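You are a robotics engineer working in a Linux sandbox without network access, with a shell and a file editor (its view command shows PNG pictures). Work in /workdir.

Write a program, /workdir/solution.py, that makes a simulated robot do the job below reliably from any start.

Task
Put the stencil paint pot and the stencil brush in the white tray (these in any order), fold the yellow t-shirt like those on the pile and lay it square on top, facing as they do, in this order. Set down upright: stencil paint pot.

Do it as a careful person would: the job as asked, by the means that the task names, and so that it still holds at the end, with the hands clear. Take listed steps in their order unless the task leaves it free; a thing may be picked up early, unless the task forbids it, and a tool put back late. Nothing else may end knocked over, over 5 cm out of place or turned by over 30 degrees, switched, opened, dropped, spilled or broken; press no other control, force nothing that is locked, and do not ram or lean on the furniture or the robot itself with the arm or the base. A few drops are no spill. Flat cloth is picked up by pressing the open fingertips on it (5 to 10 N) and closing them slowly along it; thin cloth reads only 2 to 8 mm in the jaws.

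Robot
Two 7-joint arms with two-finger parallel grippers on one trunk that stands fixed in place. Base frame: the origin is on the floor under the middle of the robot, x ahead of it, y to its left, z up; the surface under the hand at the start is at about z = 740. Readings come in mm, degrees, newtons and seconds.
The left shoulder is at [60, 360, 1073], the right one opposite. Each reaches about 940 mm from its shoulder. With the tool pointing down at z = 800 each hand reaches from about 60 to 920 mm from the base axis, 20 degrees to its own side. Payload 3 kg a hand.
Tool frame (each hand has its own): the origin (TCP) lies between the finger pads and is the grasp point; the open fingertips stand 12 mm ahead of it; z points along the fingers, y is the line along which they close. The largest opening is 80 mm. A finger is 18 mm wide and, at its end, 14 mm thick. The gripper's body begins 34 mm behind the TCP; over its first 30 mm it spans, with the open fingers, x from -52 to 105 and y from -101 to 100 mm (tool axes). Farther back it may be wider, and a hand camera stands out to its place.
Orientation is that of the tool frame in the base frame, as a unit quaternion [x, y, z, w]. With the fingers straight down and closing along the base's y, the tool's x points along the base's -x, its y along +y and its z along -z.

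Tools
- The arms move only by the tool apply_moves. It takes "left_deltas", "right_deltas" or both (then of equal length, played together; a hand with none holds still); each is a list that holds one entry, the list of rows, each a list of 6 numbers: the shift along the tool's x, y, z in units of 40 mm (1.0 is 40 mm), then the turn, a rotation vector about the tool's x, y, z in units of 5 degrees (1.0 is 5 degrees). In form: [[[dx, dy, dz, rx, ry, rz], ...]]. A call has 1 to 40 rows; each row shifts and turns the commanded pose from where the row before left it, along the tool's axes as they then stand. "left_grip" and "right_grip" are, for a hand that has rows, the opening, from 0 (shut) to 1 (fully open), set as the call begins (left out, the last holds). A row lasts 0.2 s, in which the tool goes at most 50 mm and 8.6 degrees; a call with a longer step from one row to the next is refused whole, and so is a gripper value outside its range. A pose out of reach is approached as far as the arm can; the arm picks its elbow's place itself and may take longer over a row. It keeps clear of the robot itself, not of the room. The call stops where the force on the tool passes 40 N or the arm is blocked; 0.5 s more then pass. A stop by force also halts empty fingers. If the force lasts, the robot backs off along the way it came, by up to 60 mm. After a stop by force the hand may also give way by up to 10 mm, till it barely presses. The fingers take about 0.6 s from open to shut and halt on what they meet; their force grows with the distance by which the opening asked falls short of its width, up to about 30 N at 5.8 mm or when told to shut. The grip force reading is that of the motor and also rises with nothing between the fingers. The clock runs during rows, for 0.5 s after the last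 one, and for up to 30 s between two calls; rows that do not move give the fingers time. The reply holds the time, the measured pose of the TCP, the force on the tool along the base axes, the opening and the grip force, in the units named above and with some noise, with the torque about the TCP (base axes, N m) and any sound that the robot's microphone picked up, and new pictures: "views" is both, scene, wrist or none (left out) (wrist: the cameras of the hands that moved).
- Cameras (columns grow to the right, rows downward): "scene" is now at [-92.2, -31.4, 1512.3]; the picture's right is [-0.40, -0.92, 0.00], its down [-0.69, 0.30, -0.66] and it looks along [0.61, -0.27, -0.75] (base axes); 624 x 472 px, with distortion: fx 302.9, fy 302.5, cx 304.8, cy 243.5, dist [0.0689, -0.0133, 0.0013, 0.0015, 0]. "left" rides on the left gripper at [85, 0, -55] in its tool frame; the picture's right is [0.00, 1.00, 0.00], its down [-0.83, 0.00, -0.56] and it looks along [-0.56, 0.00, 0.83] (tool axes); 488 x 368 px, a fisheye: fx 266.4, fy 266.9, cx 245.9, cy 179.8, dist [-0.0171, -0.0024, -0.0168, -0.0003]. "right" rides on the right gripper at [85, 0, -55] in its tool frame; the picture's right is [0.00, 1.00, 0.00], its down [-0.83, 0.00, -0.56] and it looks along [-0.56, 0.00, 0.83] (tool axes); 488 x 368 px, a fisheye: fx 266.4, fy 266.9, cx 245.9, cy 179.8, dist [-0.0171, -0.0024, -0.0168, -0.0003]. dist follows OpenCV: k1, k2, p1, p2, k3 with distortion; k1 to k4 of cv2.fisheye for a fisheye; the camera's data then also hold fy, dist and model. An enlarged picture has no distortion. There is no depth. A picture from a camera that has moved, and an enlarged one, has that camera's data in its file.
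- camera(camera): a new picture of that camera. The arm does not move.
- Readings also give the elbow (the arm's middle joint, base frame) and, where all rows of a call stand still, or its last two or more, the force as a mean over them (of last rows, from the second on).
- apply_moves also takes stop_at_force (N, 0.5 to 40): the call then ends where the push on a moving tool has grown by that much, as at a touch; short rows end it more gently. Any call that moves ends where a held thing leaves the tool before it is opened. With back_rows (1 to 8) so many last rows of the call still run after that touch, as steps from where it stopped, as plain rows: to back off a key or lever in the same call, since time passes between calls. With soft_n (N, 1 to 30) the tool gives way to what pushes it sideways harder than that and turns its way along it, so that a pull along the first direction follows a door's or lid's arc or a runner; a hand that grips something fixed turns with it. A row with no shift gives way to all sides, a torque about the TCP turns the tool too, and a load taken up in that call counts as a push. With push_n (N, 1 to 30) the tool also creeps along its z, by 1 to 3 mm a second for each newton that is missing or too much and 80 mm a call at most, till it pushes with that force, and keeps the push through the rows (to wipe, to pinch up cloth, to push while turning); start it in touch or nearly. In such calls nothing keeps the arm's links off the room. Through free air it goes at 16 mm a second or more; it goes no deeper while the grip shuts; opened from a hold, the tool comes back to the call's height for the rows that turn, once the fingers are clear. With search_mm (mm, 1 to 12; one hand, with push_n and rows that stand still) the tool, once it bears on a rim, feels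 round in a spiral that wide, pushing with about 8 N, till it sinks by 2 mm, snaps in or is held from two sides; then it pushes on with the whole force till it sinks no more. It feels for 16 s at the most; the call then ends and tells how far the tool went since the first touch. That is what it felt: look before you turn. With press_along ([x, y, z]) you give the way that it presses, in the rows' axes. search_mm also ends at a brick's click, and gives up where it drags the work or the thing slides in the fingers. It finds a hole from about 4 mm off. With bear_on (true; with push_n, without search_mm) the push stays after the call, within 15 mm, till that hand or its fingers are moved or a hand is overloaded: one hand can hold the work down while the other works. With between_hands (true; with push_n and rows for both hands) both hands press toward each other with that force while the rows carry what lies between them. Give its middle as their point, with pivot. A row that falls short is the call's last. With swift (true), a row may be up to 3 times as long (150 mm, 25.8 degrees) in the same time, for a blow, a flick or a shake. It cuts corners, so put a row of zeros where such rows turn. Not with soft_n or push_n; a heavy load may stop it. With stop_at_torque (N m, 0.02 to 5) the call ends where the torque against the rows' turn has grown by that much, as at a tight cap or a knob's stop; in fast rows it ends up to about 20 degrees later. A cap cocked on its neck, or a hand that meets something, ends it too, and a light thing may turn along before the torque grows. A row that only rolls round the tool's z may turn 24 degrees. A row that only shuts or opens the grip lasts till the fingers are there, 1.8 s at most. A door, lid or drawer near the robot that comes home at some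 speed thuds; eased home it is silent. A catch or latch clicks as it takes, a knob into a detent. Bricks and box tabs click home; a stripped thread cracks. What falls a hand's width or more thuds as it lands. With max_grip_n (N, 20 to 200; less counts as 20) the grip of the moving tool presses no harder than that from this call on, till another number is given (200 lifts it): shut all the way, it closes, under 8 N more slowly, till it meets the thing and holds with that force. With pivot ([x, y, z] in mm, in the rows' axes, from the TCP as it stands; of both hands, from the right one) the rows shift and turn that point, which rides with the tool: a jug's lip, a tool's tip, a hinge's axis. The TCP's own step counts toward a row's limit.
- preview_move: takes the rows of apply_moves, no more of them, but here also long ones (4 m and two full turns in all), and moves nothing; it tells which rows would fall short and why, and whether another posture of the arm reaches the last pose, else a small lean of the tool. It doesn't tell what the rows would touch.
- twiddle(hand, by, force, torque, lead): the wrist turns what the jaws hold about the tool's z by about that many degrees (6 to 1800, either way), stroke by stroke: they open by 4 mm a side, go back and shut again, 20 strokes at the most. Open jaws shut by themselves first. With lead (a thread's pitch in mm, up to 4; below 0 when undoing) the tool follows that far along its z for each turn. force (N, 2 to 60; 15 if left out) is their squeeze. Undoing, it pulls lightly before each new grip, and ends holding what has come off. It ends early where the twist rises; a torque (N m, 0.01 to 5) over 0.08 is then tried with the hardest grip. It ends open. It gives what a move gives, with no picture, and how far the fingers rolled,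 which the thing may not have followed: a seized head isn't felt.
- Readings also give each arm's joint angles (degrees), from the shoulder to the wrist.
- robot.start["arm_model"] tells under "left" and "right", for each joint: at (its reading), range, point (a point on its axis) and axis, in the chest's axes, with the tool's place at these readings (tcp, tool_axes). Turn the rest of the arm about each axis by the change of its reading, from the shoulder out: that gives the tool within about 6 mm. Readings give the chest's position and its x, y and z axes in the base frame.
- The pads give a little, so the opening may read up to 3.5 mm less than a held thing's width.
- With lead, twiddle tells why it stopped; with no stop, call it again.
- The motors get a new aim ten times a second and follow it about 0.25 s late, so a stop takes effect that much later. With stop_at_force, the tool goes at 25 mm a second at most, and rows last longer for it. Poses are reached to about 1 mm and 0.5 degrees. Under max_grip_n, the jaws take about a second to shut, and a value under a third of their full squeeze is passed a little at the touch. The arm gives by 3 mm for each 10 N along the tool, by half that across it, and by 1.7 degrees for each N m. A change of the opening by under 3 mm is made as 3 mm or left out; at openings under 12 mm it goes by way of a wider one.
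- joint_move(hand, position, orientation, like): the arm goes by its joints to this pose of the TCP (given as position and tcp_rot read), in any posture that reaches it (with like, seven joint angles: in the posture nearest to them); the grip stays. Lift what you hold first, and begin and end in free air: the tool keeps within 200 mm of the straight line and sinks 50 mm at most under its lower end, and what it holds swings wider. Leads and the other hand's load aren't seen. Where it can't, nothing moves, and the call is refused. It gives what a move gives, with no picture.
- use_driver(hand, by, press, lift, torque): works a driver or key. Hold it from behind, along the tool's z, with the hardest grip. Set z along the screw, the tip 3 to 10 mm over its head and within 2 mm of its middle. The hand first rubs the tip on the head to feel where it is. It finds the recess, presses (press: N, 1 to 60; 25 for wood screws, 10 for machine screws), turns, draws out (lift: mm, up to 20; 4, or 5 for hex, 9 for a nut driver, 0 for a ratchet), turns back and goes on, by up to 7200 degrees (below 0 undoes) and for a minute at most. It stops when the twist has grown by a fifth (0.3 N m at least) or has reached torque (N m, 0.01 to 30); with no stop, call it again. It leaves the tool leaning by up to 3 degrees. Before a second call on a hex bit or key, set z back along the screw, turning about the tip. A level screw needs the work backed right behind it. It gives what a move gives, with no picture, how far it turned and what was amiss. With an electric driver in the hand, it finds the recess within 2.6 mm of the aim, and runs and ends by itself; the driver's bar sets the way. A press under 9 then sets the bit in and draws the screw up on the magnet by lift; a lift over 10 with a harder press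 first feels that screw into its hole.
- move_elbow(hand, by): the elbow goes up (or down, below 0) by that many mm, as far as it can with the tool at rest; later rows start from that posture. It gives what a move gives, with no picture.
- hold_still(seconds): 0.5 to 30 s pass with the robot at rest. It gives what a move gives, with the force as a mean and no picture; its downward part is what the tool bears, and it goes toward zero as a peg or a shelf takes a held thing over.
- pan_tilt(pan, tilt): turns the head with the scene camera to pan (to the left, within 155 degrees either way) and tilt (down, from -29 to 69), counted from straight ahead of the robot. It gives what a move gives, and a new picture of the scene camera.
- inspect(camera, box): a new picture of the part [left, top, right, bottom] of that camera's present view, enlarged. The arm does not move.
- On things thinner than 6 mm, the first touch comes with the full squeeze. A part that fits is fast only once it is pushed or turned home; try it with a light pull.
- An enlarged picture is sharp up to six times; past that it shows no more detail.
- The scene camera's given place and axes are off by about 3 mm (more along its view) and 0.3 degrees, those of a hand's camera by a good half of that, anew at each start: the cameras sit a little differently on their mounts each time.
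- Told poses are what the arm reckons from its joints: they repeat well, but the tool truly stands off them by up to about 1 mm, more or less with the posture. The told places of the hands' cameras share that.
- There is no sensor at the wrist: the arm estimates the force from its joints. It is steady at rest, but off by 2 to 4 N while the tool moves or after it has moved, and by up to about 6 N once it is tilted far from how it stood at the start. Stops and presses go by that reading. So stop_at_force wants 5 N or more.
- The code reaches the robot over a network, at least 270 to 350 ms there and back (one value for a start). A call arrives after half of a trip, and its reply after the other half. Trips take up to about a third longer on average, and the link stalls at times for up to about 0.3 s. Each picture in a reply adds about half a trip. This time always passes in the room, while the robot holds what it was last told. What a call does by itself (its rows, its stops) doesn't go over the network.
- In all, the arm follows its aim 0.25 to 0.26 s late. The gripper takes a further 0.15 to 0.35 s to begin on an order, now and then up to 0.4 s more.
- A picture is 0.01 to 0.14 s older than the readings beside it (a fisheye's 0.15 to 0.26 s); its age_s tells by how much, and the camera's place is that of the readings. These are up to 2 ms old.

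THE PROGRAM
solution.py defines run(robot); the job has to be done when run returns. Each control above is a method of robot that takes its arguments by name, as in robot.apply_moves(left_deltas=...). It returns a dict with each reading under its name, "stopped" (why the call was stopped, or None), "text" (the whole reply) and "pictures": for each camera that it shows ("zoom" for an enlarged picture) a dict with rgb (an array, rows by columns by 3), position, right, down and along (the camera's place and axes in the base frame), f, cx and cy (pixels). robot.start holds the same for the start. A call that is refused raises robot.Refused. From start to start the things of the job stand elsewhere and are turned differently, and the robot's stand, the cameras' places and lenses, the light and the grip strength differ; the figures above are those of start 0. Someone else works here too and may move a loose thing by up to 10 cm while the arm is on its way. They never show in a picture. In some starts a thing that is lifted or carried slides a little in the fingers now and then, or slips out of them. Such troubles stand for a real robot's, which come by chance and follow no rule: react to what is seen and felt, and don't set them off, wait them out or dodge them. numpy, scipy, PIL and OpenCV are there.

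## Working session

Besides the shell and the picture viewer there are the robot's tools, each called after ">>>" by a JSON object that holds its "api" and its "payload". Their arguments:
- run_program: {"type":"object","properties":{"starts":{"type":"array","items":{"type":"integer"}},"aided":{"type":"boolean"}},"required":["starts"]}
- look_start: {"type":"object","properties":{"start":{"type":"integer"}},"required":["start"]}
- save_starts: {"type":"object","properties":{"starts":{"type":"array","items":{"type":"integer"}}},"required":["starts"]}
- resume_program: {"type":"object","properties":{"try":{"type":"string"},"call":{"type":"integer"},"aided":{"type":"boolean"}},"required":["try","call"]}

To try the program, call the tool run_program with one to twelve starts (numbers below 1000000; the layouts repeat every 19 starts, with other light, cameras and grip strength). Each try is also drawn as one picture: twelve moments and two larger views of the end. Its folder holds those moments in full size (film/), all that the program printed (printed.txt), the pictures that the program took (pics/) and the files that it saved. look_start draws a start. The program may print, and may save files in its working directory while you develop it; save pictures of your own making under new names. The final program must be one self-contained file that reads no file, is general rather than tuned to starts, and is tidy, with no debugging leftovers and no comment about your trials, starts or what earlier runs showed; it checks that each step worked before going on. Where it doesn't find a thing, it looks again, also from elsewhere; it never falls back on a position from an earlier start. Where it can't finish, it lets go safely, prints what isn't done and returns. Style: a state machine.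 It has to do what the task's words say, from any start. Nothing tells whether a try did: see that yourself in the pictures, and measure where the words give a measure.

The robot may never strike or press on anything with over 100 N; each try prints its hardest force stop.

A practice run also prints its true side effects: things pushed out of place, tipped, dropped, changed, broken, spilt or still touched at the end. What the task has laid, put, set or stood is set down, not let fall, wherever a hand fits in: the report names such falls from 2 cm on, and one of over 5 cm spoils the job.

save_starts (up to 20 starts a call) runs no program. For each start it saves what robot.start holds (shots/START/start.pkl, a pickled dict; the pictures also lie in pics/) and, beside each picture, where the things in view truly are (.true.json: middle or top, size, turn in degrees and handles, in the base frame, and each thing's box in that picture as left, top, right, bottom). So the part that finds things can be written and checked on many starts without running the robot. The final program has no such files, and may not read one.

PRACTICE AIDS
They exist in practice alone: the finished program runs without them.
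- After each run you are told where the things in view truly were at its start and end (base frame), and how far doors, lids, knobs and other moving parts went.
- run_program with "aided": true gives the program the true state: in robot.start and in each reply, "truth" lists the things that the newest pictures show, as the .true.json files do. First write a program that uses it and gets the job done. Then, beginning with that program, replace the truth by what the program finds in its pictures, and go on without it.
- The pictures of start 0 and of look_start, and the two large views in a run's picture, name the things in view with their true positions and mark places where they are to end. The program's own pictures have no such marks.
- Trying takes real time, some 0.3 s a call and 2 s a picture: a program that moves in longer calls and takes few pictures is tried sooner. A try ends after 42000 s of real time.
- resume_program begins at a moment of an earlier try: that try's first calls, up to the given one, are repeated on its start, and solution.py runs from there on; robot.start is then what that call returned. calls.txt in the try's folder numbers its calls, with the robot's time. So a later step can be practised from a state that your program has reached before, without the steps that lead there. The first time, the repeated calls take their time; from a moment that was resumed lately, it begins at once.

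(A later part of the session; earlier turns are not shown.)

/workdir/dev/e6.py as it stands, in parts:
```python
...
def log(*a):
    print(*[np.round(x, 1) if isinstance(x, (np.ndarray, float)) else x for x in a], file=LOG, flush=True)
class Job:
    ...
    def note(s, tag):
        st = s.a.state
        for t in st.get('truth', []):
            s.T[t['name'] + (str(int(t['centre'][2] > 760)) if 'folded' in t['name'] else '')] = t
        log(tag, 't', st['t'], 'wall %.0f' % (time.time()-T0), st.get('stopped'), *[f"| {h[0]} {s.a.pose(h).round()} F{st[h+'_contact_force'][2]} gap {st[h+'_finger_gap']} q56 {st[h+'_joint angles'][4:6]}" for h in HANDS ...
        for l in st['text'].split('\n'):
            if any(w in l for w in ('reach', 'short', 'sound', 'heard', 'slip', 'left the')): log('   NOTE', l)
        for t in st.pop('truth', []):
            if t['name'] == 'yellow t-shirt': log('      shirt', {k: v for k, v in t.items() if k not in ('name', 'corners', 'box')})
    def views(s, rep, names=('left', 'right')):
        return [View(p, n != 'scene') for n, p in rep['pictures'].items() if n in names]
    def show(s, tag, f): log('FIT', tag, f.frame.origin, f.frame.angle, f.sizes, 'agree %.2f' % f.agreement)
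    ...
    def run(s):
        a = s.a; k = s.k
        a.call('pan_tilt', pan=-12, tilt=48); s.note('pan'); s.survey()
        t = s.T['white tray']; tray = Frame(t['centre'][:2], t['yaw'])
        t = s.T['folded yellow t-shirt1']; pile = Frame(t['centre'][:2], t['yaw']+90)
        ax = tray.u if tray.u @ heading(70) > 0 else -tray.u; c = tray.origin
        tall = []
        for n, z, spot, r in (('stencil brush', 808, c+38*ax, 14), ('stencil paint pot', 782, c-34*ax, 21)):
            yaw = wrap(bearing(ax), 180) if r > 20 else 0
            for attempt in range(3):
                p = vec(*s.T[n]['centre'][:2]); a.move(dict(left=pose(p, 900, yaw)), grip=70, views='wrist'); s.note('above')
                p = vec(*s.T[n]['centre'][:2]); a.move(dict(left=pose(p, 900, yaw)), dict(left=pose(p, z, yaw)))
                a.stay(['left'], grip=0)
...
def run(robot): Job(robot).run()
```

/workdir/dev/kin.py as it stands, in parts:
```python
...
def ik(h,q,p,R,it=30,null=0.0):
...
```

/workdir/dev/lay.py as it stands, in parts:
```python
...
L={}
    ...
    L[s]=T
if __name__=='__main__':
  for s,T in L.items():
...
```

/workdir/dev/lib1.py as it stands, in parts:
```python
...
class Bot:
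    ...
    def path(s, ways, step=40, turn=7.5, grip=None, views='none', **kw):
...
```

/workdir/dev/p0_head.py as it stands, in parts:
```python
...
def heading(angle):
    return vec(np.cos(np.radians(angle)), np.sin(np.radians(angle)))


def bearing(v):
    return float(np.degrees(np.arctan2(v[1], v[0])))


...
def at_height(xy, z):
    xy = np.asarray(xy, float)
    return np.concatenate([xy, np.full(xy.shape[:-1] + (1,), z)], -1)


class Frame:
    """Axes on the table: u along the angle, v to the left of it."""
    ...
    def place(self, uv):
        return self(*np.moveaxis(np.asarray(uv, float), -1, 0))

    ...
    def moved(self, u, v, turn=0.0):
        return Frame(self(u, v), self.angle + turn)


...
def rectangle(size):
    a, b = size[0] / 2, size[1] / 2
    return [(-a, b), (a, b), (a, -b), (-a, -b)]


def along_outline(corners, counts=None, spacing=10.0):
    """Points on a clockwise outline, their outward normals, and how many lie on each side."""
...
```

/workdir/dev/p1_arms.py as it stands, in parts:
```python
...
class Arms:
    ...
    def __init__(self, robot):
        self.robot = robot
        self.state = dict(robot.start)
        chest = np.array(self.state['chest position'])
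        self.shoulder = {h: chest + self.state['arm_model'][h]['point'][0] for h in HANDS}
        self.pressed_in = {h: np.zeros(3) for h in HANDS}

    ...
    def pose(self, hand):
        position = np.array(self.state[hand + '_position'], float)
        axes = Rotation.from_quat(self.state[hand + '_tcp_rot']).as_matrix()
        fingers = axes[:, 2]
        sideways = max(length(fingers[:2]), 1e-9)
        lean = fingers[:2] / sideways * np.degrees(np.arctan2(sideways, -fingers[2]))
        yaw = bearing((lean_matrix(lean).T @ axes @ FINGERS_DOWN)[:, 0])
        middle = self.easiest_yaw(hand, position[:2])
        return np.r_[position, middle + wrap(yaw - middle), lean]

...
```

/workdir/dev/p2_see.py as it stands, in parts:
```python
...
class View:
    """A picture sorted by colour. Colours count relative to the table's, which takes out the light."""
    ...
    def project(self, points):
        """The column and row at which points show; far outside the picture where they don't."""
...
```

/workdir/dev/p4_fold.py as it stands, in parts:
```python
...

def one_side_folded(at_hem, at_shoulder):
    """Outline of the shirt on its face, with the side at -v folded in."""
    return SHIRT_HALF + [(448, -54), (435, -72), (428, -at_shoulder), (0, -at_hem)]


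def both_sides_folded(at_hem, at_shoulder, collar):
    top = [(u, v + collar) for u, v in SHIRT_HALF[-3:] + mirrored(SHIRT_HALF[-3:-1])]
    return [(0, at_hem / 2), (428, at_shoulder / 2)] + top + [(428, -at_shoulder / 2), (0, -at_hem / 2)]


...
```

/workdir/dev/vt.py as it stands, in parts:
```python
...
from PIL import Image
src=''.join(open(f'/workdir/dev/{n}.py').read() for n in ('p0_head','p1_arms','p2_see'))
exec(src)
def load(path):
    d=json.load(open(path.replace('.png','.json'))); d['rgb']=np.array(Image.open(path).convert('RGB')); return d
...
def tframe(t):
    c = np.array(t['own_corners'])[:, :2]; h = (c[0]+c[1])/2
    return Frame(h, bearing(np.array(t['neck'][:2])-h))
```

>>> {"api": "run_program", "payload": {"starts": [19,20,21,22,24,25,26,27,29,30,35,37], "aided": true}}

```text
start 19: the program crashed; ended at 5 s after 2 calls; force stops 0; side effects: none; picture: runs/010_start19/film.png
truly, at the start (base frame, mm): stencil paint pot middle [577.0, 28.0, 766.0], turned 112.0 degrees; white tray inside top [755.0, 34.0, 744.0], turned -117.0 degrees; stencil brush middle [429.0, -153.0, 782.0], turned -145.0 degrees; yellow t-shirt middle [660.0, -396.0, 742.0], its own corners (two of the hem, then the upper outer ends) [[423.0, -236.0, 742.0], [433.0, -569.0, 742.0], [781.0, -645.0, 743.0], [767.0, -140.0, 743.0]], the middle of its top edge [862.0, -390.0, 742.0], 100% lying open; white tray middle [755.0, 34.0, 760.0], turned -117.0 degrees
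truly, at the end (base frame, mm): stencil paint pot middle [577.0, 28.0, 766.0], turned 112.0 degrees; white tray inside top [755.0, 34.0, 744.0], turned -117.0 degrees; stencil brush middle [429.0, -153.0, 782.0], turned -145.0 degrees; yellow t-shirt middle [660.0, -396.0, 742.0], its own corners (two of the hem, then the upper outer ends) [[423.0, -236.0, 742.0], [433.0, -569.0, 742.0], [781.0, -645.0, 743.0], [767.0, -140.0, 743.0]], the middle of its top edge [862.0, -390.0, 742.0], 100% lying open; white tray middle [755.0, 34.0, 760.0], turned -117.0 degrees
Traceback (most recent call last):
  File "solution.py", line 564, in run
    def run(robot): Job(robot).run()
                    ~~~~~~~~~~~~~~^^
  File "solution.py", line 480, in run
    a.call('pan_tilt', pan=-12, tilt=48); s.note('pan'); s.survey()
                                                         ~~~~~~~~^^
  File "solution.py", line 473, in survey
    F, g = m.best_place(m['cloth']-m['table'], SHIRT, range(-60, 60, 6))
                        ~^^^^^^^^^
  File "solution.py", line 310, in __getitem__
    total = sum(w * view.sample('seen', self.points) for w, view in zip(weights, self.views))
  File "solution.py", line 310, in <genexpr>
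    total = sum(w * view.sample('seen', self.points) for w, view in zip(weights, self.views))
                    ~~~~~~~~~~~^^^^^^^^^^^^^^^^^^^^^
  File "solution.py", line 289, in sample
    column, row = self.project(points)
                  ~~~~~~~~~~~~^^^^^^^^
  File "solution.py", line 272, in project
    k = p.get('dist') or [0.0] * 5
        ^^^^^^^^^^^^^^^^^^^^^^^^^^
ValueError: The truth value of an array with more than one element is ambiguous. Use a.any() or a.all()

start 20: the program crashed; ended at 4 s after 2 calls; force stops 0; side effects: none; picture: runs/010_start20/film.png
truly, at the start (base frame, mm): stencil paint pot middle [467.0, 75.0, 766.0], turned 13.0 degrees; white tray inside top [764.0, 139.0, 744.0], turned -107.0 degrees; stencil brush middle [599.0, 117.0, 782.0], turned 178.0 degrees; yellow t-shirt middle [671.0, -241.0, 742.0], its own corners (two of the hem, then the upper outer ends) [[408.0, -131.0, 742.0], [484.0, -456.0, 742.0], [840.0, -460.0, 743.0], [725.0, 31.0, 743.0]], the middle of its top edge [868.0, -194.0, 742.0], 100% lying open; white tray middle [764.0, 139.0, 760.0], turned -107.0 degrees; folded yellow t-shirt middle [540.0, -590.0, 771.0], turned -115.0 degrees
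truly, at the end (base frame, mm): stencil paint pot middle [467.0, 75.0, 766.0], turned 13.0 degrees; white tray inside top [764.0, 139.0, 744.0], turned -107.0 degrees; stencil brush middle [599.0, 117.0, 782.0], turned 178.0 degrees; yellow t-shirt middle [671.0, -241.0, 742.0], its own corners (two of the hem, then the upper outer ends) [[408.0, -131.0, 742.0], [484.0, -456.0, 742.0], [840.0, -460.0, 743.0], [725.0, 31.0, 743.0]], the middle of its top edge [868.0, -194.0, 742.0], 100% lying open; folded yellow t-shirt middle [540.0, -590.0, 771.0], turned -115.0 degrees; folded yellow t-shirt middle [549.0, -585.0, 750.0], turned -118.0 degrees; white tray middle [764.0, 139.0, 760.0], turned -107.0 degrees
Traceback (most recent call last):
  File "solution.py", line 564, in run
    def run(robot): Job(robot).run()
                    ~~~~~~~~~~~~~~^^
  File "solution.py", line 480, in run
    a.call('pan_tilt', pan=-12, tilt=48); s.note('pan'); s.survey()
                                                         ~~~~~~~~^^
  File "solution.py", line 473, in survey
    F, g = m.best_place(m['cloth']-m['table'], SHIRT, range(-60, 60, 6))
                        ~^^^^^^^^^
  File "solution.py", line 310, in __getitem__
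    total = sum(w * view.sample('seen', self.points) for w, view in zip(weights, self.views))
  File "solution.py", line 310, in <genexpr>
    total = sum(w * view.sample('seen', self.points) for w, view in zip(weights, self.views))
                    ~~~~~~~~~~~^^^^^^^^^^^^^^^^^^^^^
  File "solution.py", line 289, in sample
    column, row = self.project(points)
                  ~~~~~~~~~~~~^^^^^^^^
  File "solution.py", line 272, in project
    k = p.get('dist') or [0.0] * 5
        ^^^^^^^^^^^^^^^^^^^^^^^^^^
ValueError: The truth value of an array with more than one element is ambiguous. Use a.any() or a.all()

start 21: the program crashed; ended at 5 s after 2 calls; force stops 0; side effects: none; picture: runs/010_start21/film.png
truly, at the start (base frame, mm): stencil paint pot middle [426.0, 58.0, 766.0], turned -70.0 degrees; white tray inside top [802.0, 237.0, 744.0], turned -57.0 degrees; stencil brush middle [573.0, 248.0, 782.0], turned -64.0 degrees; yellow t-shirt middle [731.0, -197.0, 742.0], its own corners (two of the hem, then the upper outer ends) [[465.0, -95.0, 742.0], [550.0, -417.0, 742.0], [906.0, -412.0, 743.0], [777.0, 76.0, 743.0]], the middle of its top edge [927.0, -145.0, 742.0], 100% lying open
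truly, at the end (base frame, mm): stencil paint pot middle [426.0, 58.0, 766.0], turned -70.0 degrees; white tray inside top [802.0, 237.0, 744.0], turned -57.0 degrees; stencil brush middle [573.0, 248.0, 782.0], turned -64.0 degrees; yellow t-shirt middle [731.0, -197.0, 742.0], its own corners (two of the hem, then the upper outer ends) [[465.0, -95.0, 742.0], [550.0, -417.0, 742.0], [906.0, -412.0, 743.0], [777.0, 76.0, 743.0]], the middle of its top edge [927.0, -145.0, 742.0], 100% lying open; folded yellow t-shirt middle [610.0, -667.0, 771.0], turned -104.0 degrees; folded yellow t-shirt middle [620.0, -667.0, 750.0], turned -107.0 degrees; white tray middle [802.0, 237.0, 760.0], turned -57.0 degrees
Traceback (most recent call last):
  File "solution.py", line 564, in run
    def run(robot): Job(robot).run()
                    ~~~~~~~~~~~~~~^^
  File "solution.py", line 480, in run
    a.call('pan_tilt', pan=-12, tilt=48); s.note('pan'); s.survey()
                                                         ~~~~~~~~^^
  File "solution.py", line 473, in survey
    F, g = m.best_place(m['cloth']-m['table'], SHIRT, range(-60, 60, 6))
                        ~^^^^^^^^^
  File "solution.py", line 310, in __getitem__
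    total = sum(w * view.sample('seen', self.points) for w, view in zip(weights, self.views))
  File "solution.py", line 310, in <genexpr>
    total = sum(w * view.sample('seen', self.points) for w, view in zip(weights, self.views))
                    ~~~~~~~~~~~^^^^^^^^^^^^^^^^^^^^^
  File "solution.py", line 289, in sample
    column, row = self.project(points)
                  ~~~~~~~~~~~~^^^^^^^^
  File "solution.py", line 272, in project
    k = p.get('dist') or [0.0] * 5
        ^^^^^^^^^^^^^^^^^^^^^^^^^^
ValueError: The truth value of an array with more than one element is ambiguous. Use a.any() or a.all()

start 22: the program crashed; ended at 4 s after 2 calls; force stops 0; side effects: none; picture: runs/010_start22/film.png
truly, at the start (base frame, mm): stencil paint pot middle [471.0, 50.0, 766.0], turned -8.0 degrees; white tray inside top [819.0, 114.0, 744.0], turned -71.0 degrees; stencil brush middle [609.0, 90.0, 782.0], turned -15.0 degrees; yellow t-shirt middle [678.0, -316.0, 742.0], its own corners (two of the hem, then the upper outer ends) [[430.0, -176.0, 742.0], [466.0, -507.0, 742.0], [820.0, -555.0, 743.0], [764.0, -53.0, 743.0]], the middle of its top edge [880.0, -294.0, 742.0], 100% lying open; white tray middle [819.0, 114.0, 760.0], turned -71.0 degrees
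truly, at the end (base frame, mm): stencil paint pot middle [471.0, 50.0, 766.0], turned -8.0 degrees; white tray inside top [819.0, 114.0, 744.0], turned -71.0 degrees; stencil brush middle [609.0, 90.0, 782.0], turned -15.0 degrees; yellow t-shirt middle [678.0, -316.0, 742.0], its own corners (two of the hem, then the upper outer ends) [[430.0, -176.0, 742.0], [466.0, -507.0, 742.0], [820.0, -555.0, 743.0], [764.0, -53.0, 743.0]], the middle of its top edge [880.0, -294.0, 742.0], 100% lying open
Traceback (most recent call last):
  File "solution.py", line 564, in run
    def run(robot): Job(robot).run()
                    ~~~~~~~~~~~~~~^^
  File "solution.py", line 480, in run
    a.call('pan_tilt', pan=-12, tilt=48); s.note('pan'); s.survey()
                                                         ~~~~~~~~^^
  File "solution.py", line 473, in survey
    F, g = m.best_place(m['cloth']-m['table'], SHIRT, range(-60, 60, 6))
                        ~^^^^^^^^^
  File "solution.py", line 310, in __getitem__
    total = sum(w * view.sample('seen', self.points) for w, view in zip(weights, self.views))
  File "solution.py", line 310, in <genexpr>
    total = sum(w * view.sample('seen', self.points) for w, view in zip(weights, self.views))
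                    ~~~~~~~~~~~^^^^^^^^^^^^^^^^^^^^^
  File "solution.py", line 289, in sample
    column, row = self.project(points)
                  ~~~~~~~~~~~~^^^^^^^^
  File "solution.py", line 272, in project
    k = p.get('dist') or [0.0] * 5
        ^^^^^^^^^^^^^^^^^^^^^^^^^^
ValueError: The truth value of an array with more than one element is ambiguous. Use a.any() or a.all()

start 24: the program crashed; ended at 4 s after 2 calls; force stops 0; side effects: none; picture: runs/010_start24/film.png
truly, at the start (base frame, mm): stencil paint pot middle [559.0, 21.0, 766.0], turned 111.0 degrees; white tray inside top [725.0, 159.0, 744.0], turned -73.0 degrees; stencil brush middle [583.0, 368.0, 782.0], turned -22.0 degrees; yellow t-shirt middle [788.0, -217.0, 742.0], its own corners (two of the hem, then the upper outer ends) [[534.0, -88.0, 742.0], [585.0, -417.0, 742.0], [940.0, -449.0, 743.0], [862.0, 49.0, 743.0]], the middle of its top edge [989.0, -186.0, 742.0], 100% lying open; white tray middle [725.0, 159.0, 760.0], turned -73.0 degrees; folded yellow t-shirt middle [624.0, -537.0, 771.0], turned -100.0 degrees; folded yellow t-shirt middle [634.0, -540.0, 750.0], turned -103.0 degrees
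truly, at the end (base frame, mm): stencil paint pot middle [559.0, 21.0, 766.0], turned 111.0 degrees; white tray inside top [725.0, 159.0, 744.0], turned -73.0 degrees; stencil brush middle [583.0, 368.0, 782.0], turned -22.0 degrees; yellow t-shirt middle [788.0, -217.0, 742.0], its own corners (two of the hem, then the upper outer ends) [[534.0, -88.0, 742.0], [585.0, -417.0, 742.0], [940.0, -449.0, 743.0], [862.0, 49.0, 743.0]], the middle of its top edge [989.0, -186.0, 742.0], 100% lying open; folded yellow t-shirt middle [624.0, -537.0, 771.0], turned -100.0 degrees; folded yellow t-shirt middle [634.0, -540.0, 750.0], turned -103.0 degrees; white tray middle [725.0, 159.0, 760.0], turned -73.0 degrees
Traceback (most recent call last):
  File "solution.py", line 564, in run
    def run(robot): Job(robot).run()
                    ~~~~~~~~~~~~~~^^
  File "solution.py", line 480, in run
    a.call('pan_tilt', pan=-12, tilt=48); s.note('pan'); s.survey()
                                                         ~~~~~~~~^^
  File "solution.py", line 473, in survey
    F, g = m.best_place(m['cloth']-m['table'], SHIRT, range(-60, 60, 6))
                        ~^^^^^^^^^
  File "solution.py", line 310, in __getitem__
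    total = sum(w * view.sample('seen', self.points) for w, view in zip(weights, self.views))
  File "solution.py", line 310, in <genexpr>
    total = sum(w * view.sample('seen', self.points) for w, view in zip(weights, self.views))
                    ~~~~~~~~~~~^^^^^^^^^^^^^^^^^^^^^
  File "solution.py", line 289, in sample
    column, row = self.project(points)
                  ~~~~~~~~~~~~^^^^^^^^
  File "solution.py", line 272, in project
    k = p.get('dist') or [0.0] * 5
        ^^^^^^^^^^^^^^^^^^^^^^^^^^
ValueError: The truth value of an array with more than one element is ambiguous. Use a.any() or a.all()

start 25: the program crashed; ended at 4 s after 2 calls; force stops 0; side effects: none; picture: runs/010_start25/film.png
truly, at the start (base frame, mm): stencil paint pot middle [473.0, 173.0, 766.0], turned -66.0 degrees; white tray inside top [731.0, 85.0, 744.0], turned -172.0 degrees; stencil brush middle [592.0, 1.0, 782.0], turned 94.0 degrees; yellow t-shirt middle [687.0, -309.0, 742.0], its own corners (two of the hem, then the upper outer ends) [[444.0, -161.0, 742.0], [469.0, -493.0, 742.0], [821.0, -552.0, 743.0], [783.0, -49.0, 743.0]], the middle of its top edge [890.0, -294.0, 742.0], 100% lying open; white tray middle [731.0, 85.0, 760.0], turned -172.0 degrees
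truly, at the end (base frame, mm): stencil paint pot middle [473.0, 173.0, 766.0], turned -66.0 degrees; white tray inside top [731.0, 85.0, 744.0], turned -172.0 degrees; stencil brush middle [592.0, 1.0, 782.0], turned 94.0 degrees; yellow t-shirt middle [687.0, -309.0, 742.0], its own corners (two of the hem, then the upper outer ends) [[444.0, -161.0, 742.0], [469.0, -493.0, 742.0], [821.0, -552.0, 743.0], [783.0, -49.0, 743.0]], the middle of its top edge [890.0, -294.0, 742.0], 100% lying open; white tray middle [731.0, 85.0, 760.0], turned -172.0 degrees
Traceback (most recent call last):
  File "solution.py", line 564, in run
    def run(robot): Job(robot).run()
                    ~~~~~~~~~~~~~~^^
  File "solution.py", line 480, in run
    a.call('pan_tilt', pan=-12, tilt=48); s.note('pan'); s.survey()
                                                         ~~~~~~~~^^
  File "solution.py", line 473, in survey
    F, g = m.best_place(m['cloth']-m['table'], SHIRT, range(-60, 60, 6))
                        ~^^^^^^^^^
  File "solution.py", line 310, in __getitem__
    total = sum(w * view.sample('seen', self.points) for w, view in zip(weights, self.views))
  File "solution.py", line 310, in <genexpr>
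    total = sum(w * view.sample('seen', self.points) for w, view in zip(weights, self.views))
                    ~~~~~~~~~~~^^^^^^^^^^^^^^^^^^^^^
  File "solution.py", line 289, in sample
    column, row = self.project(points)
                  ~~~~~~~~~~~~^^^^^^^^
  File "solution.py", line 272, in project
    k = p.get('dist') or [0.0] * 5
        ^^^^^^^^^^^^^^^^^^^^^^^^^^
ValueError: The truth value of an array with more than one element is ambiguous. Use a.any() or a.all()

start 26: the program crashed; ended at 4 s after 2 calls; force stops 0; side effects: none; picture: runs/010_start26/film.png
truly, at the start (base frame, mm): stencil paint pot middle [657.0, 348.0, 766.0], turned 115.0 degrees; white tray inside top [799.0, 147.0, 744.0], turned 121.0 degrees; stencil brush middle [608.0, 134.0, 782.0], turned 122.0 degrees; yellow t-shirt middle [626.0, -244.0, 742.0], its own corners (two of the hem, then the upper outer ends) [[379.0, -102.0, 742.0], [413.0, -434.0, 742.0], [766.0, -483.0, 743.0], [714.0, 19.0, 743.0]], the middle of its top edge [828.0, -223.0, 742.0], 100% lying open; white tray middle [799.0, 147.0, 760.0], turned 121.0 degrees
truly, at the end (base frame, mm): stencil paint pot middle [657.0, 348.0, 766.0], turned 115.0 degrees; white tray inside top [799.0, 147.0, 744.0], turned 121.0 degrees; stencil brush middle [608.0, 134.0, 782.0], turned 122.0 degrees; yellow t-shirt middle [626.0, -244.0, 742.0], its own corners (two of the hem, then the upper outer ends) [[379.0, -102.0, 742.0], [413.0, -434.0, 742.0], [766.0, -483.0, 743.0], [714.0, 19.0, 743.0]], the middle of its top edge [828.0, -223.0, 742.0], 100% lying open; folded yellow t-shirt middle [524.0, -647.0, 771.0], turned -83.0 degrees; folded yellow t-shirt middle [536.0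, -638.0, 750.0], turned -86.0 degrees; white tray middle [799.0, 147.0, 760.0], turned 121.0 degrees
Traceback (most recent call last):
  File "solution.py", line 564, in run
    def run(robot): Job(robot).run()
                    ~~~~~~~~~~~~~~^^
  File "solution.py", line 480, in run
    a.call('pan_tilt', pan=-12, tilt=48); s.note('pan'); s.survey()
                                                         ~~~~~~~~^^
  File "solution.py", line 473, in survey
    F, g = m.best_place(m['cloth']-m['table'], SHIRT, range(-60, 60, 6))
                        ~^^^^^^^^^
  File "solution.py", line 310, in __getitem__
    total = sum(w * view.sample('seen', self.points) for w, view in zip(weights, self.views))
  File "solution.py", line 310, in <genexpr>
    total = sum(w * view.sample('seen', self.points) for w, view in zip(weights, self.views))
                    ~~~~~~~~~~~^^^^^^^^^^^^^^^^^^^^^
  File "solution.py", line 289, in sample
    column, row = self.project(points)
                  ~~~~~~~~~~~~^^^^^^^^
  File "solution.py", line 272, in project
    k = p.get('dist') or [0.0] * 5
        ^^^^^^^^^^^^^^^^^^^^^^^^^^
ValueError: The truth value of an array with more than one element is ambiguous. Use a.any() or a.all()

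start 27: the program crashed; ended at 5 s after 2 calls; force stops 0; side effects: none; picture: runs/010_start27/film.png
truly, at the start (base frame, mm): stencil paint pot middle [432.0, -70.0, 766.0], turned -68.0 degrees; white tray inside top [739.0, 61.0, 744.0], turned -83.0 degrees; stencil brush middle [530.0, 246.0, 782.0], turned 38.0 degrees; yellow t-shirt middle [743.0, -323.0, 742.0], its own corners (two of the hem, then the upper outer ends) [[504.0, -168.0, 742.0], [520.0, -501.0, 742.0], [870.0, -570.0, 743.0], [846.0, -66.0, 743.0]], the middle of its top edge [946.0, -314.0, 742.0], 100% lying open; white tray middle [739.0, 61.0, 760.0], turned -83.0 degrees
truly, at the end (base frame, mm): stencil paint pot middle [432.0, -70.0, 766.0], turned -68.0 degrees; white tray inside top [739.0, 61.0, 744.0], turned -83.0 degrees; stencil brush middle [530.0, 246.0, 782.0], turned 38.0 degrees; yellow t-shirt middle [743.0, -323.0, 742.0], its own corners (two of the hem, then the upper outer ends) [[504.0, -168.0, 742.0], [520.0, -501.0, 742.0], [870.0, -570.0, 743.0], [846.0, -66.0, 743.0]], the middle of its top edge [946.0, -314.0, 742.0], 100% lying open; folded yellow t-shirt middle [616.0, -688.0, 771.0], turned -95.0 degrees; folded yellow t-shirt middle [626.0, -690.0, 750.0], turned -98.0 degrees; white tray middle [739.0, 61.0, 760.0], turned -83.0 degrees
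Traceback (most recent call last):
  File "solution.py", line 564, in run
    def run(robot): Job(robot).run()
                    ~~~~~~~~~~~~~~^^
  File "solution.py", line 480, in run
    a.call('pan_tilt', pan=-12, tilt=48); s.note('pan'); s.survey()
                                                         ~~~~~~~~^^
  File "solution.py", line 473, in survey
    F, g = m.best_place(m['cloth']-m['table'], SHIRT, range(-60, 60, 6))
                        ~^^^^^^^^^
  File "solution.py", line 310, in __getitem__
    total = sum(w * view.sample('seen', self.points) for w, view in zip(weights, self.views))
  File "solution.py", line 310, in <genexpr>
    total = sum(w * view.sample('seen', self.points) for w, view in zip(weights, self.views))
                    ~~~~~~~~~~~^^^^^^^^^^^^^^^^^^^^^
  File "solution.py", line 289, in sample
    column, row = self.project(points)
                  ~~~~~~~~~~~~^^^^^^^^
  File "solution.py", line 272, in project
    k = p.get('dist') or [0.0] * 5
        ^^^^^^^^^^^^^^^^^^^^^^^^^^
ValueError: The truth value of an array with more than one element is ambiguous. Use a.any() or a.all()

start 29: the program crashed; ended at 4 s after 2 calls; force stops 0; side effects: none; picture: runs/010_start29/film.png
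truly, at the start (base frame, mm): stencil paint pot middle [502.0, 141.0, 766.0], turned -115.0 degrees; white tray inside top [725.0, 143.0, 744.0], turned -78.0 degrees; stencil brush middle [563.0, 131.0, 782.0], turned 163.0 degrees; yellow t-shirt middle [666.0, -267.0, 742.0], its own corners (two of the hem, then the upper outer ends) [[406.0, -150.0, 742.0], [473.0, -476.0, 742.0], [829.0, -491.0, 743.0], [726.0, 3.0, 743.0]], the middle of its top edge [865.0, -226.0, 742.0], 100% lying open; white tray middle [725.0, 143.0, 760.0], turned -78.0 degrees
truly, at the end (base frame, mm): stencil paint pot middle [502.0, 141.0, 766.0], turned -115.0 degrees; white tray inside top [725.0, 143.0, 744.0], turned -78.0 degrees; stencil brush middle [563.0, 131.0, 782.0], turned 163.0 degrees; yellow t-shirt middle [666.0, -267.0, 742.0], its own corners (two of the hem, then the upper outer ends) [[406.0, -150.0, 742.0], [473.0, -476.0, 742.0], [829.0, -491.0, 743.0], [726.0, 3.0, 743.0]], the middle of its top edge [865.0, -226.0, 742.0], 100% lying open; folded yellow t-shirt middle [554.0, -647.0, 771.0], turned -58.0 degrees; folded yellow t-shirt middle [560.0, -642.0, 750.0], turned -60.0 degrees; white tray middle [725.0, 143.0, 760.0], turned -78.0 degrees
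Traceback (most recent call last):
  File "solution.py", line 564, in run
    def run(robot): Job(robot).run()
                    ~~~~~~~~~~~~~~^^
  File "solution.py", line 480, in run
    a.call('pan_tilt', pan=-12, tilt=48); s.note('pan'); s.survey()
                                                         ~~~~~~~~^^
  File "solution.py", line 473, in survey
    F, g = m.best_place(m['cloth']-m['table'], SHIRT, range(-60, 60, 6))
                        ~^^^^^^^^^
  File "solution.py", line 310, in __getitem__
    total = sum(w * view.sample('seen', self.points) for w, view in zip(weights, self.views))
  File "solution.py", line 310, in <genexpr>
    total = sum(w * view.sample('seen', self.points) for w, view in zip(weights, self.views))
                    ~~~~~~~~~~~^^^^^^^^^^^^^^^^^^^^^
  File "solution.py", line 289, in sample
    column, row = self.project(points)
                  ~~~~~~~~~~~~^^^^^^^^
  File "solution.py", line 272, in project
    k = p.get('dist') or [0.0] * 5
        ^^^^^^^^^^^^^^^^^^^^^^^^^^
ValueError: The truth value of an array with more than one element is ambiguous. Use a.any() or a.all()

start 30: the program crashed; ended at 4 s after 2 calls; force stops 0; side effects: none; picture: runs/010_start30/film.png
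truly, at the start (base frame, mm): stencil paint pot middle [639.0, 10.0, 766.0], turned 168.0 degrees; white tray inside top [767.0, 199.0, 744.0], turned -112.0 degrees; stencil brush middle [508.0, 241.0, 782.0], turned 101.0 degrees; yellow t-shirt middle [696.0, -222.0, 742.0], its own corners (two of the hem, then the upper outer ends) [[440.0, -97.0, 742.0], [496.0, -425.0, 742.0], [852.0, -451.0, 743.0], [767.0, 46.0, 743.0]], the middle of its top edge [896.0, -187.0, 742.0], 100% lying open; white tray middle [767.0, 199.0, 760.0], turned -112.0 degrees
truly, at the end (base frame, mm): stencil paint pot middle [639.0, 10.0, 766.0], turned 168.0 degrees; white tray inside top [767.0, 199.0, 744.0], turned -112.0 degrees; stencil brush middle [508.0, 241.0, 782.0], turned 101.0 degrees; yellow t-shirt middle [696.0, -222.0, 742.0], its own corners (two of the hem, then the upper outer ends) [[440.0, -97.0, 742.0], [496.0, -425.0, 742.0], [852.0, -451.0, 743.0], [767.0, 46.0, 743.0]], the middle of its top edge [896.0, -187.0, 742.0], 100% lying open; folded yellow t-shirt middle [625.0, -636.0, 771.0], turned -76.0 degrees; folded yellow t-shirt middle [635.0, -624.0, 750.0], turned -79.0 degrees; white tray middle [767.0, 199.0, 760.0], turned -112.0 degrees
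Traceback (most recent call last):
  File "solution.py", line 564, in run
    def run(robot): Job(robot).run()
                    ~~~~~~~~~~~~~~^^
  File "solution.py", line 480, in run
    a.call('pan_tilt', pan=-12, tilt=48); s.note('pan'); s.survey()
                                                         ~~~~~~~~^^
  File "solution.py", line 473, in survey
    F, g = m.best_place(m['cloth']-m['table'], SHIRT, range(-60, 60, 6))
                        ~^^^^^^^^^
  File "solution.py", line 310, in __getitem__
    total = sum(w * view.sample('seen', self.points) for w, view in zip(weights, self.views))
  File "solution.py", line 310, in <genexpr>
    total = sum(w * view.sample('seen', self.points) for w, view in zip(weights, self.views))
                    ~~~~~~~~~~~^^^^^^^^^^^^^^^^^^^^^
  File "solution.py", line 289, in sample
    column, row = self.project(points)
                  ~~~~~~~~~~~~^^^^^^^^
  File "solution.py", line 272, in project
    k = p.get('dist') or [0.0] * 5
        ^^^^^^^^^^^^^^^^^^^^^^^^^^
ValueError: The truth value of an array with more than one element is ambiguous. Use a.any() or a.all()

start 35: the program crashed; ended at 4 s after 2 calls; force stops 0; side effects: none; picture: runs/010_start35/film.png
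truly, at the start (base frame, mm): stencil paint pot middle [534.0, -41.0, 766.0], turned -77.0 degrees; white tray inside top [646.0, 127.0, 744.0], turned -155.0 degrees; stencil brush middle [706.0, -57.0, 782.0], turned -21.0 degrees; yellow t-shirt middle [753.0, -383.0, 742.0], its own corners (two of the hem, then the upper outer ends) [[507.0, -239.0, 742.0], [538.0, -567.0, 741.0], [891.0, -624.0, 743.0], [844.0, -122.0, 743.0]], the middle of its top edge [955.0, -365.0, 742.0], 100% lying open; white tray middle [646.0, 127.0, 760.0], turned -155.0 degrees
truly, at the end (base frame, mm): stencil paint pot middle [534.0, -41.0, 766.0], turned -77.0 degrees; white tray inside top [646.0, 127.0, 744.0], turned -155.0 degrees; stencil brush middle [706.0, -57.0, 782.0], turned -21.0 degrees; yellow t-shirt middle [753.0, -383.0, 742.0], its own corners (two of the hem, then the upper outer ends) [[507.0, -239.0, 742.0], [538.0, -567.0, 741.0], [891.0, -624.0, 743.0], [844.0, -122.0, 743.0]], the middle of its top edge [955.0, -365.0, 742.0], 100% lying open; white tray middle [646.0, 127.0, 760.0], turned -155.0 degrees; folded yellow t-shirt middle [618.0, -662.0, 772.0], turned -105.0 degrees; folded yellow t-shirt middle [627.0, -661.0, 751.0], turned -107.0 degrees
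Traceback (most recent call last):
  File "solution.py", line 564, in run
    def run(robot): Job(robot).run()
                    ~~~~~~~~~~~~~~^^
  File "solution.py", line 480, in run
    a.call('pan_tilt', pan=-12, tilt=48); s.note('pan'); s.survey()
                                                         ~~~~~~~~^^
  File "solution.py", line 473, in survey
    F, g = m.best_place(m['cloth']-m['table'], SHIRT, range(-60, 60, 6))
                        ~^^^^^^^^^
  File "solution.py", line 310, in __getitem__
    total = sum(w * view.sample('seen', self.points) for w, view in zip(weights, self.views))
  File "solution.py", line 310, in <genexpr>
    total = sum(w * view.sample('seen', self.points) for w, view in zip(weights, self.views))
                    ~~~~~~~~~~~^^^^^^^^^^^^^^^^^^^^^
  File "solution.py", line 289, in sample
    column, row = self.project(points)
                  ~~~~~~~~~~~~^^^^^^^^
  File "solution.py", line 272, in project
    k = p.get('dist') or [0.0] * 5
        ^^^^^^^^^^^^^^^^^^^^^^^^^^
ValueError: The truth value of an array with more than one element is ambiguous. Use a.any() or a.all()

start 37: the program crashed; ended at 5 s after 2 calls; force stops 0; side effects: none; picture: runs/010_start37/film.png
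truly, at the start (base frame, mm): stencil paint pot middle [571.0, 301.0, 766.0], turned -41.0 degrees; white tray inside top [774.0, 205.0, 744.0], turned -103.0 degrees; stencil brush middle [494.0, 78.0, 782.0], turned 169.0 degrees; yellow t-shirt middle [689.0, -230.0, 742.0], its own corners (two of the hem, then the upper outer ends) [[460.0, -61.0, 742.0], [456.0, -394.0, 742.0], [801.0, -483.0, 743.0], [807.0, 21.0, 743.0]], the middle of its top edge [892.0, -232.0, 742.0], 100% lying open; white tray middle [774.0, 205.0, 760.0], turned -103.0 degrees
truly, at the end (base frame, mm): stencil paint pot middle [571.0, 301.0, 766.0], turned -41.0 degrees; white tray inside top [774.0, 205.0, 744.0], turned -103.0 degrees; stencil brush middle [494.0, 78.0, 782.0], turned 169.0 degrees; yellow t-shirt middle [689.0, -230.0, 742.0], its own corners (two of the hem, then the upper outer ends) [[460.0, -61.0, 742.0], [456.0, -394.0, 742.0], [801.0, -483.0, 743.0], [807.0, 21.0, 743.0]], the middle of its top edge [892.0, -232.0, 742.0], 100% lying open; folded yellow t-shirt middle [583.0, -522.0, 771.0], turned -91.0 degrees; folded yellow t-shirt middle [593.0, -520.0, 750.0], turned -93.0 degrees; white tray middle [774.0, 205.0, 760.0], turned -103.0 degrees
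Traceback (most recent call last):
  File "solution.py", line 564, in run
    def run(robot): Job(robot).run()
                    ~~~~~~~~~~~~~~^^
  File "solution.py", line 480, in run
    a.call('pan_tilt', pan=-12, tilt=48); s.note('pan'); s.survey()
                                                         ~~~~~~~~^^
  File "solution.py", line 473, in survey
    F, g = m.best_place(m['cloth']-m['table'], SHIRT, range(-60, 60, 6))
                        ~^^^^^^^^^
  File "solution.py", line 310, in __getitem__
    total = sum(w * view.sample('seen', self.points) for w, view in zip(weights, self.views))
  File "solution.py", line 310, in <genexpr>
    total = sum(w * view.sample('seen', self.points) for w, view in zip(weights, self.views))
                    ~~~~~~~~~~~^^^^^^^^^^^^^^^^^^^^^
  File "solution.py", line 289, in sample
    column, row = self.project(points)
                  ~~~~~~~~~~~~^^^^^^^^
  File "solution.py", line 272, in project
    k = p.get('dist') or [0.0] * 5
        ^^^^^^^^^^^^^^^^^^^^^^^^^^
ValueError: The truth value of an array with more than one element is ambiguous. Use a.any() or a.all()
```

```bash
cd /workdir; sed -i "s/k = p.get('dist') or \[0.0\] \* 5/k = p.get('dist', np.zeros(5))/" dev/p2_see.py
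cat > dev/mock.py <<'E'
"""Kinematic stand-in for the robot: follows rows, checks limits, draws flat pictures."""
import sys, os, pickle, copy, numpy as np, cv2, runpy
from scipy.spatial.transform import Rotation as Rot
sys.path.insert(0,'/workdir/dev')
import kin, vt
from lay import L
class Refused(Exception): pass
class Mock:
    Refused = Refused
    def __init__(s, k):
        s.start = pickle.load(open(f'/workdir/shots/{k%19}/start.pkl','rb')); s.T = copy.deepcopy(L[k%19])
        s.T.setdefault('folded yellow t-shirt1', dict(name='folded yellow t-shirt', centre=[650,-700,771], yaw=-90))
        s.start['truth'] = list(s.T.values()); s.st = {k: v for k, v in s.start.items() if k != 'pictures'}
        s.p = {h: np.array(s.st[h+'_position'], float) for h in vt.HANDS}; s.R = {h: Rot.from_quat(s.st[h+'_tcp_rot']).as_matrix() for h in vt.HANDS}
        s.q = {h: s.st[h+'_joint angles'] for h in vt.HANDS}; s.n = 0; s.held = {}; s.stage = 0
        s.shirt = vt.tframe(s.T['yellow t-shirt']).place(vt.SHIRT); s.scene = s.start['pictures']['scene']; s.flower = None
        s.pos = {n: np.array(s.T[n]['centre'][:2]+[740.]) for n in ('stencil brush', 'stencil paint pot')}
    def pic(s, c):
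        p = dict(s.scene if c == 'scene' else s.start['pictures'][c])
        if c != 'scene':
            R = s.R[c]; p.update(position=s.p[c]+R@[85,0,-55], right=R@[0,1,0], down=R@[-.829,0,-.559], along=R@[-.559,0,.829])
        im = np.zeros_like(p['rgb']); im[:] = (150,140,120); p['rgb'] = im; v = vt.View.__new__(vt.View); v.picture = p; v.position = np.array(p['position'])
        def fill(P3, col, hull=False):
            a, b = v.project(P3); ok = a > -900; q = np.stack([a, b], -1)[ok]
            if len(q) < 3: return
            q = (q*16).astype('i4'); cv2.fillPoly(im, [cv2.convexHull(q) if hull else q], col, shift=4)
        def poly(c, z): return vt.at_height(vt.along_outline(c)[0], z)
        for x in range(230, 1130, 100):
            for y in range(-1100, 500, 100): fill(poly([(x,y+102),(x+102,y+102),(x+102,y),(x,y)], 740), (70,105,95))
        fill(poly(s.shirt, 743), (180,150,45))
        t = s.T['folded yellow t-shirt1']; F = vt.Frame(t['centre'][:2], t['yaw']+90); c_ = F.place(vt.rectangle(vt.FOLDED))
        fill(np.r_[poly(c_, 745), poly(c_, 778)], (180,150,45), True); ring = np.array([vt.heading(a) for a in range(0, 360, 15)])
        fill(vt.at_height(F(-60, 0)+40*ring, 782), (170,55,60))
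        t = s.T['white tray']; c_ = vt.Frame(t['centre'][:2], t['yaw']).place(vt.rectangle(vt.TRAY)); fill(np.r_[poly(c_, 741), poly(c_, 780)], (190,180,162), True)
        for n, r, h, col in (('stencil brush', 13, 84, (150,105,65)), ('stencil paint pot', 21, 52, (160,45,45))):
            q = s.pos[n]; fill(np.r_[vt.at_height(q[:2]+r*ring, q[2]), vt.at_height(q[:2]+r*ring, q[2]+h)], col, True)
        return p
    def reply(s, cams=()):
        s.n += 1
        for h in vt.HANDS: s.st.update({h+'_position': s.p[h].round(1).tolist(), h+'_tcp_rot': Rot.from_matrix(s.R[h]).as_quat().tolist(), h+'_joint angles': np.round(s.q[h]).tolist()})
        for n in s.pos: s.T[n]['centre'][:2] = s.pos[n][:2].tolist()
        return dict(s.st, stopped=None, text='', pictures={c: s.pic(c) for c in cams}, truth=list(s.T.values()))
    def pan_tilt(s, pan, tilt):
        a = np.r_[np.cos(np.radians(tilt))*vt.heading(pan), -np.sin(np.radians(tilt))]; r = np.r_[vt.heading(pan-90), 0]
        s.scene = dict(s.scene, along=a, right=r, down=np.cross(a, r)); return s.reply(['scene'])
    def camera(s, camera): return s.reply([camera])
    def hold_still(s, seconds): return s.reply()
    def release(s, h):
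        w = s.held.pop(h, None)
        if w != 'cloth' or 'cloth' in s.held.values(): return
        s.stage += 1; l, r = s.p['left'][:2], s.p['right'][:2]; P = s.prog
        if s.stage == 1: s.G = vt.Frame(l, vt.bearing(r-l)).moved(-18, 62); s.shirt = s.G.place(P['one_side_folded'](88, 90))
        if s.stage == 2: s.shirt = s.G.place(P['both_sides_folded'](185, 190, 0))
        if s.stage == 3: s.shirt = s.G.moved(448-115, 0).place(P['folded'](229, 189))
        if s.stage == 4: s.shirt = np.array([(0,0),(0,1),(1,1.)])
    def apply_moves(s, views='none', **k):
        hs = [h for h in vt.HANDS if h+'_deltas' in k]
        assert len({len(k[h+'_deltas'][0]) for h in hs}) == 1 and 1 <= len(k[hs[0]+'_deltas'][0]) <= 40
        for h in hs:
            g = k.get(h+'_grip')
            if g is not None:
                assert 0 <= g <= 1; s.st[h+'_finger_gap'] = 80*g
                if g > 0: s.release(h)
                else:
                    s.held[h] = next((n for n in s.pos if np.linalg.norm(s.pos[n][:2]-s.p[h][:2]) < 15), 'cloth')
                    s.st[h+'_finger_gap'] = {'cloth': 4.0, 'stencil brush': 23, 'stencil paint pot': 41.6}[s.held[h]]
            p0 = s.p[h].copy()
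            for row in k[h+'_deltas'][0]:
                assert all(type(x) is float for x in row); row = np.array(row)
                assert np.linalg.norm(row[:3])*40 <= 50 and np.linalg.norm(row[3:])*5 <= 8.6, row
                s.p[h] = s.p[h]+s.R[h]@row[:3]*40; s.R[h] = s.R[h]@Rot.from_rotvec(np.radians(row[3:]*5)).as_matrix()
                s.q[h], e = kin.ik(h, s.q[h], s.p[h], s.R[h])
                if e > 2 or abs(s.q[h][4]) > 100: print('MOCK call', s.n+1, h, s.p[h].round(), 'err %.0f' % e, np.round(s.q[h]))
            if s.held.get(h) in s.pos: s.pos[s.held[h]] += s.p[h]-p0
            if 'push_n' in k and h not in s.held and s.stage == 0: s.shirt = s.shirt+(s.p[h]-p0)[:2]
        s.st['t'] += 0.2*len(k[hs[0]+'_deltas'][0])+0.8
        if s.stage == 2 and len(s.held) == 2 and s.p['left'][2] > 850 and not hasattr(s, 'dragged'):
            s.dragged = 1; s.G = s.G.moved(-110, 0); s.shirt = s.shirt-110*s.G.u
        return s.reply({'none': [], 'scene': ['scene'], 'wrist': hs, 'both': ['scene']+hs}[views])
if __name__ == '__main__':
    for k in map(int, sys.argv[1:]):
        d = f'/tmp/mock/x_start{k}'; os.makedirs(d, exist_ok=True); os.chdir(d)
        m = Mock(k); m.prog = runpy.run_path('/workdir/solution.py'); m.prog['run'](m); print('start', k, 'calls', m.n, 't %.0f' % m.st['t'])
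E
python3 - <<'E'
s=open('/workdir/dev/e6.py').read()
s=s.replace("def run(robot): Job(robot).run()","""def run(robot):
    import traceback
    try: Job(robot).run()
    except Exception as e: log(traceback.format_exc()); print('ERROR', repr(e)[:100])""")
open('/workdir/dev/e6.py','w').write(s)
E
cat dev/p0_head.py dev/p1_arms.py dev/p2_see.py dev/p4_fold.py dev/e6.py > solution.py; time python3 dev/mock.py 19 22 24 26 35 37 2>&1 | tail -40; grep -E "FIT|drag|Error" /tmp/mock/x_start22/log.txt
```

```text
start 19 calls 48 t 109
start 22 calls 53 t 117
start 24 calls 53 t 118
start 26 calls 48 t 106
start 35 calls 53 t 117
start 37 calls 53 t 118
FIT shirt [ 448.3 -341.4] 6.3 [] agree 1.00
FIT shirt [ 419.7 -344.6] 6.4 [] agree 1.00
FIT A [370.3  30.1] -54.8 [88.7 92.1] agree 1.00
FIT B [370.  30.] -55.0 [184.3 190.1  -0.5] agree 1.00
FIT neck [305.2 121.5] -54.9 [] agree 0.71
drag [-112.2   -0.6] 0.1
FIT package [ 494.5 -155.1] -55.0 [223.1 184.7] agree 1.00
FIT top [ 779.7 -736.9] -2.1 [234.5 185.4] agree 0.97
real	0m11.589s
user	0m11.435s
sys	0m0.348s
```

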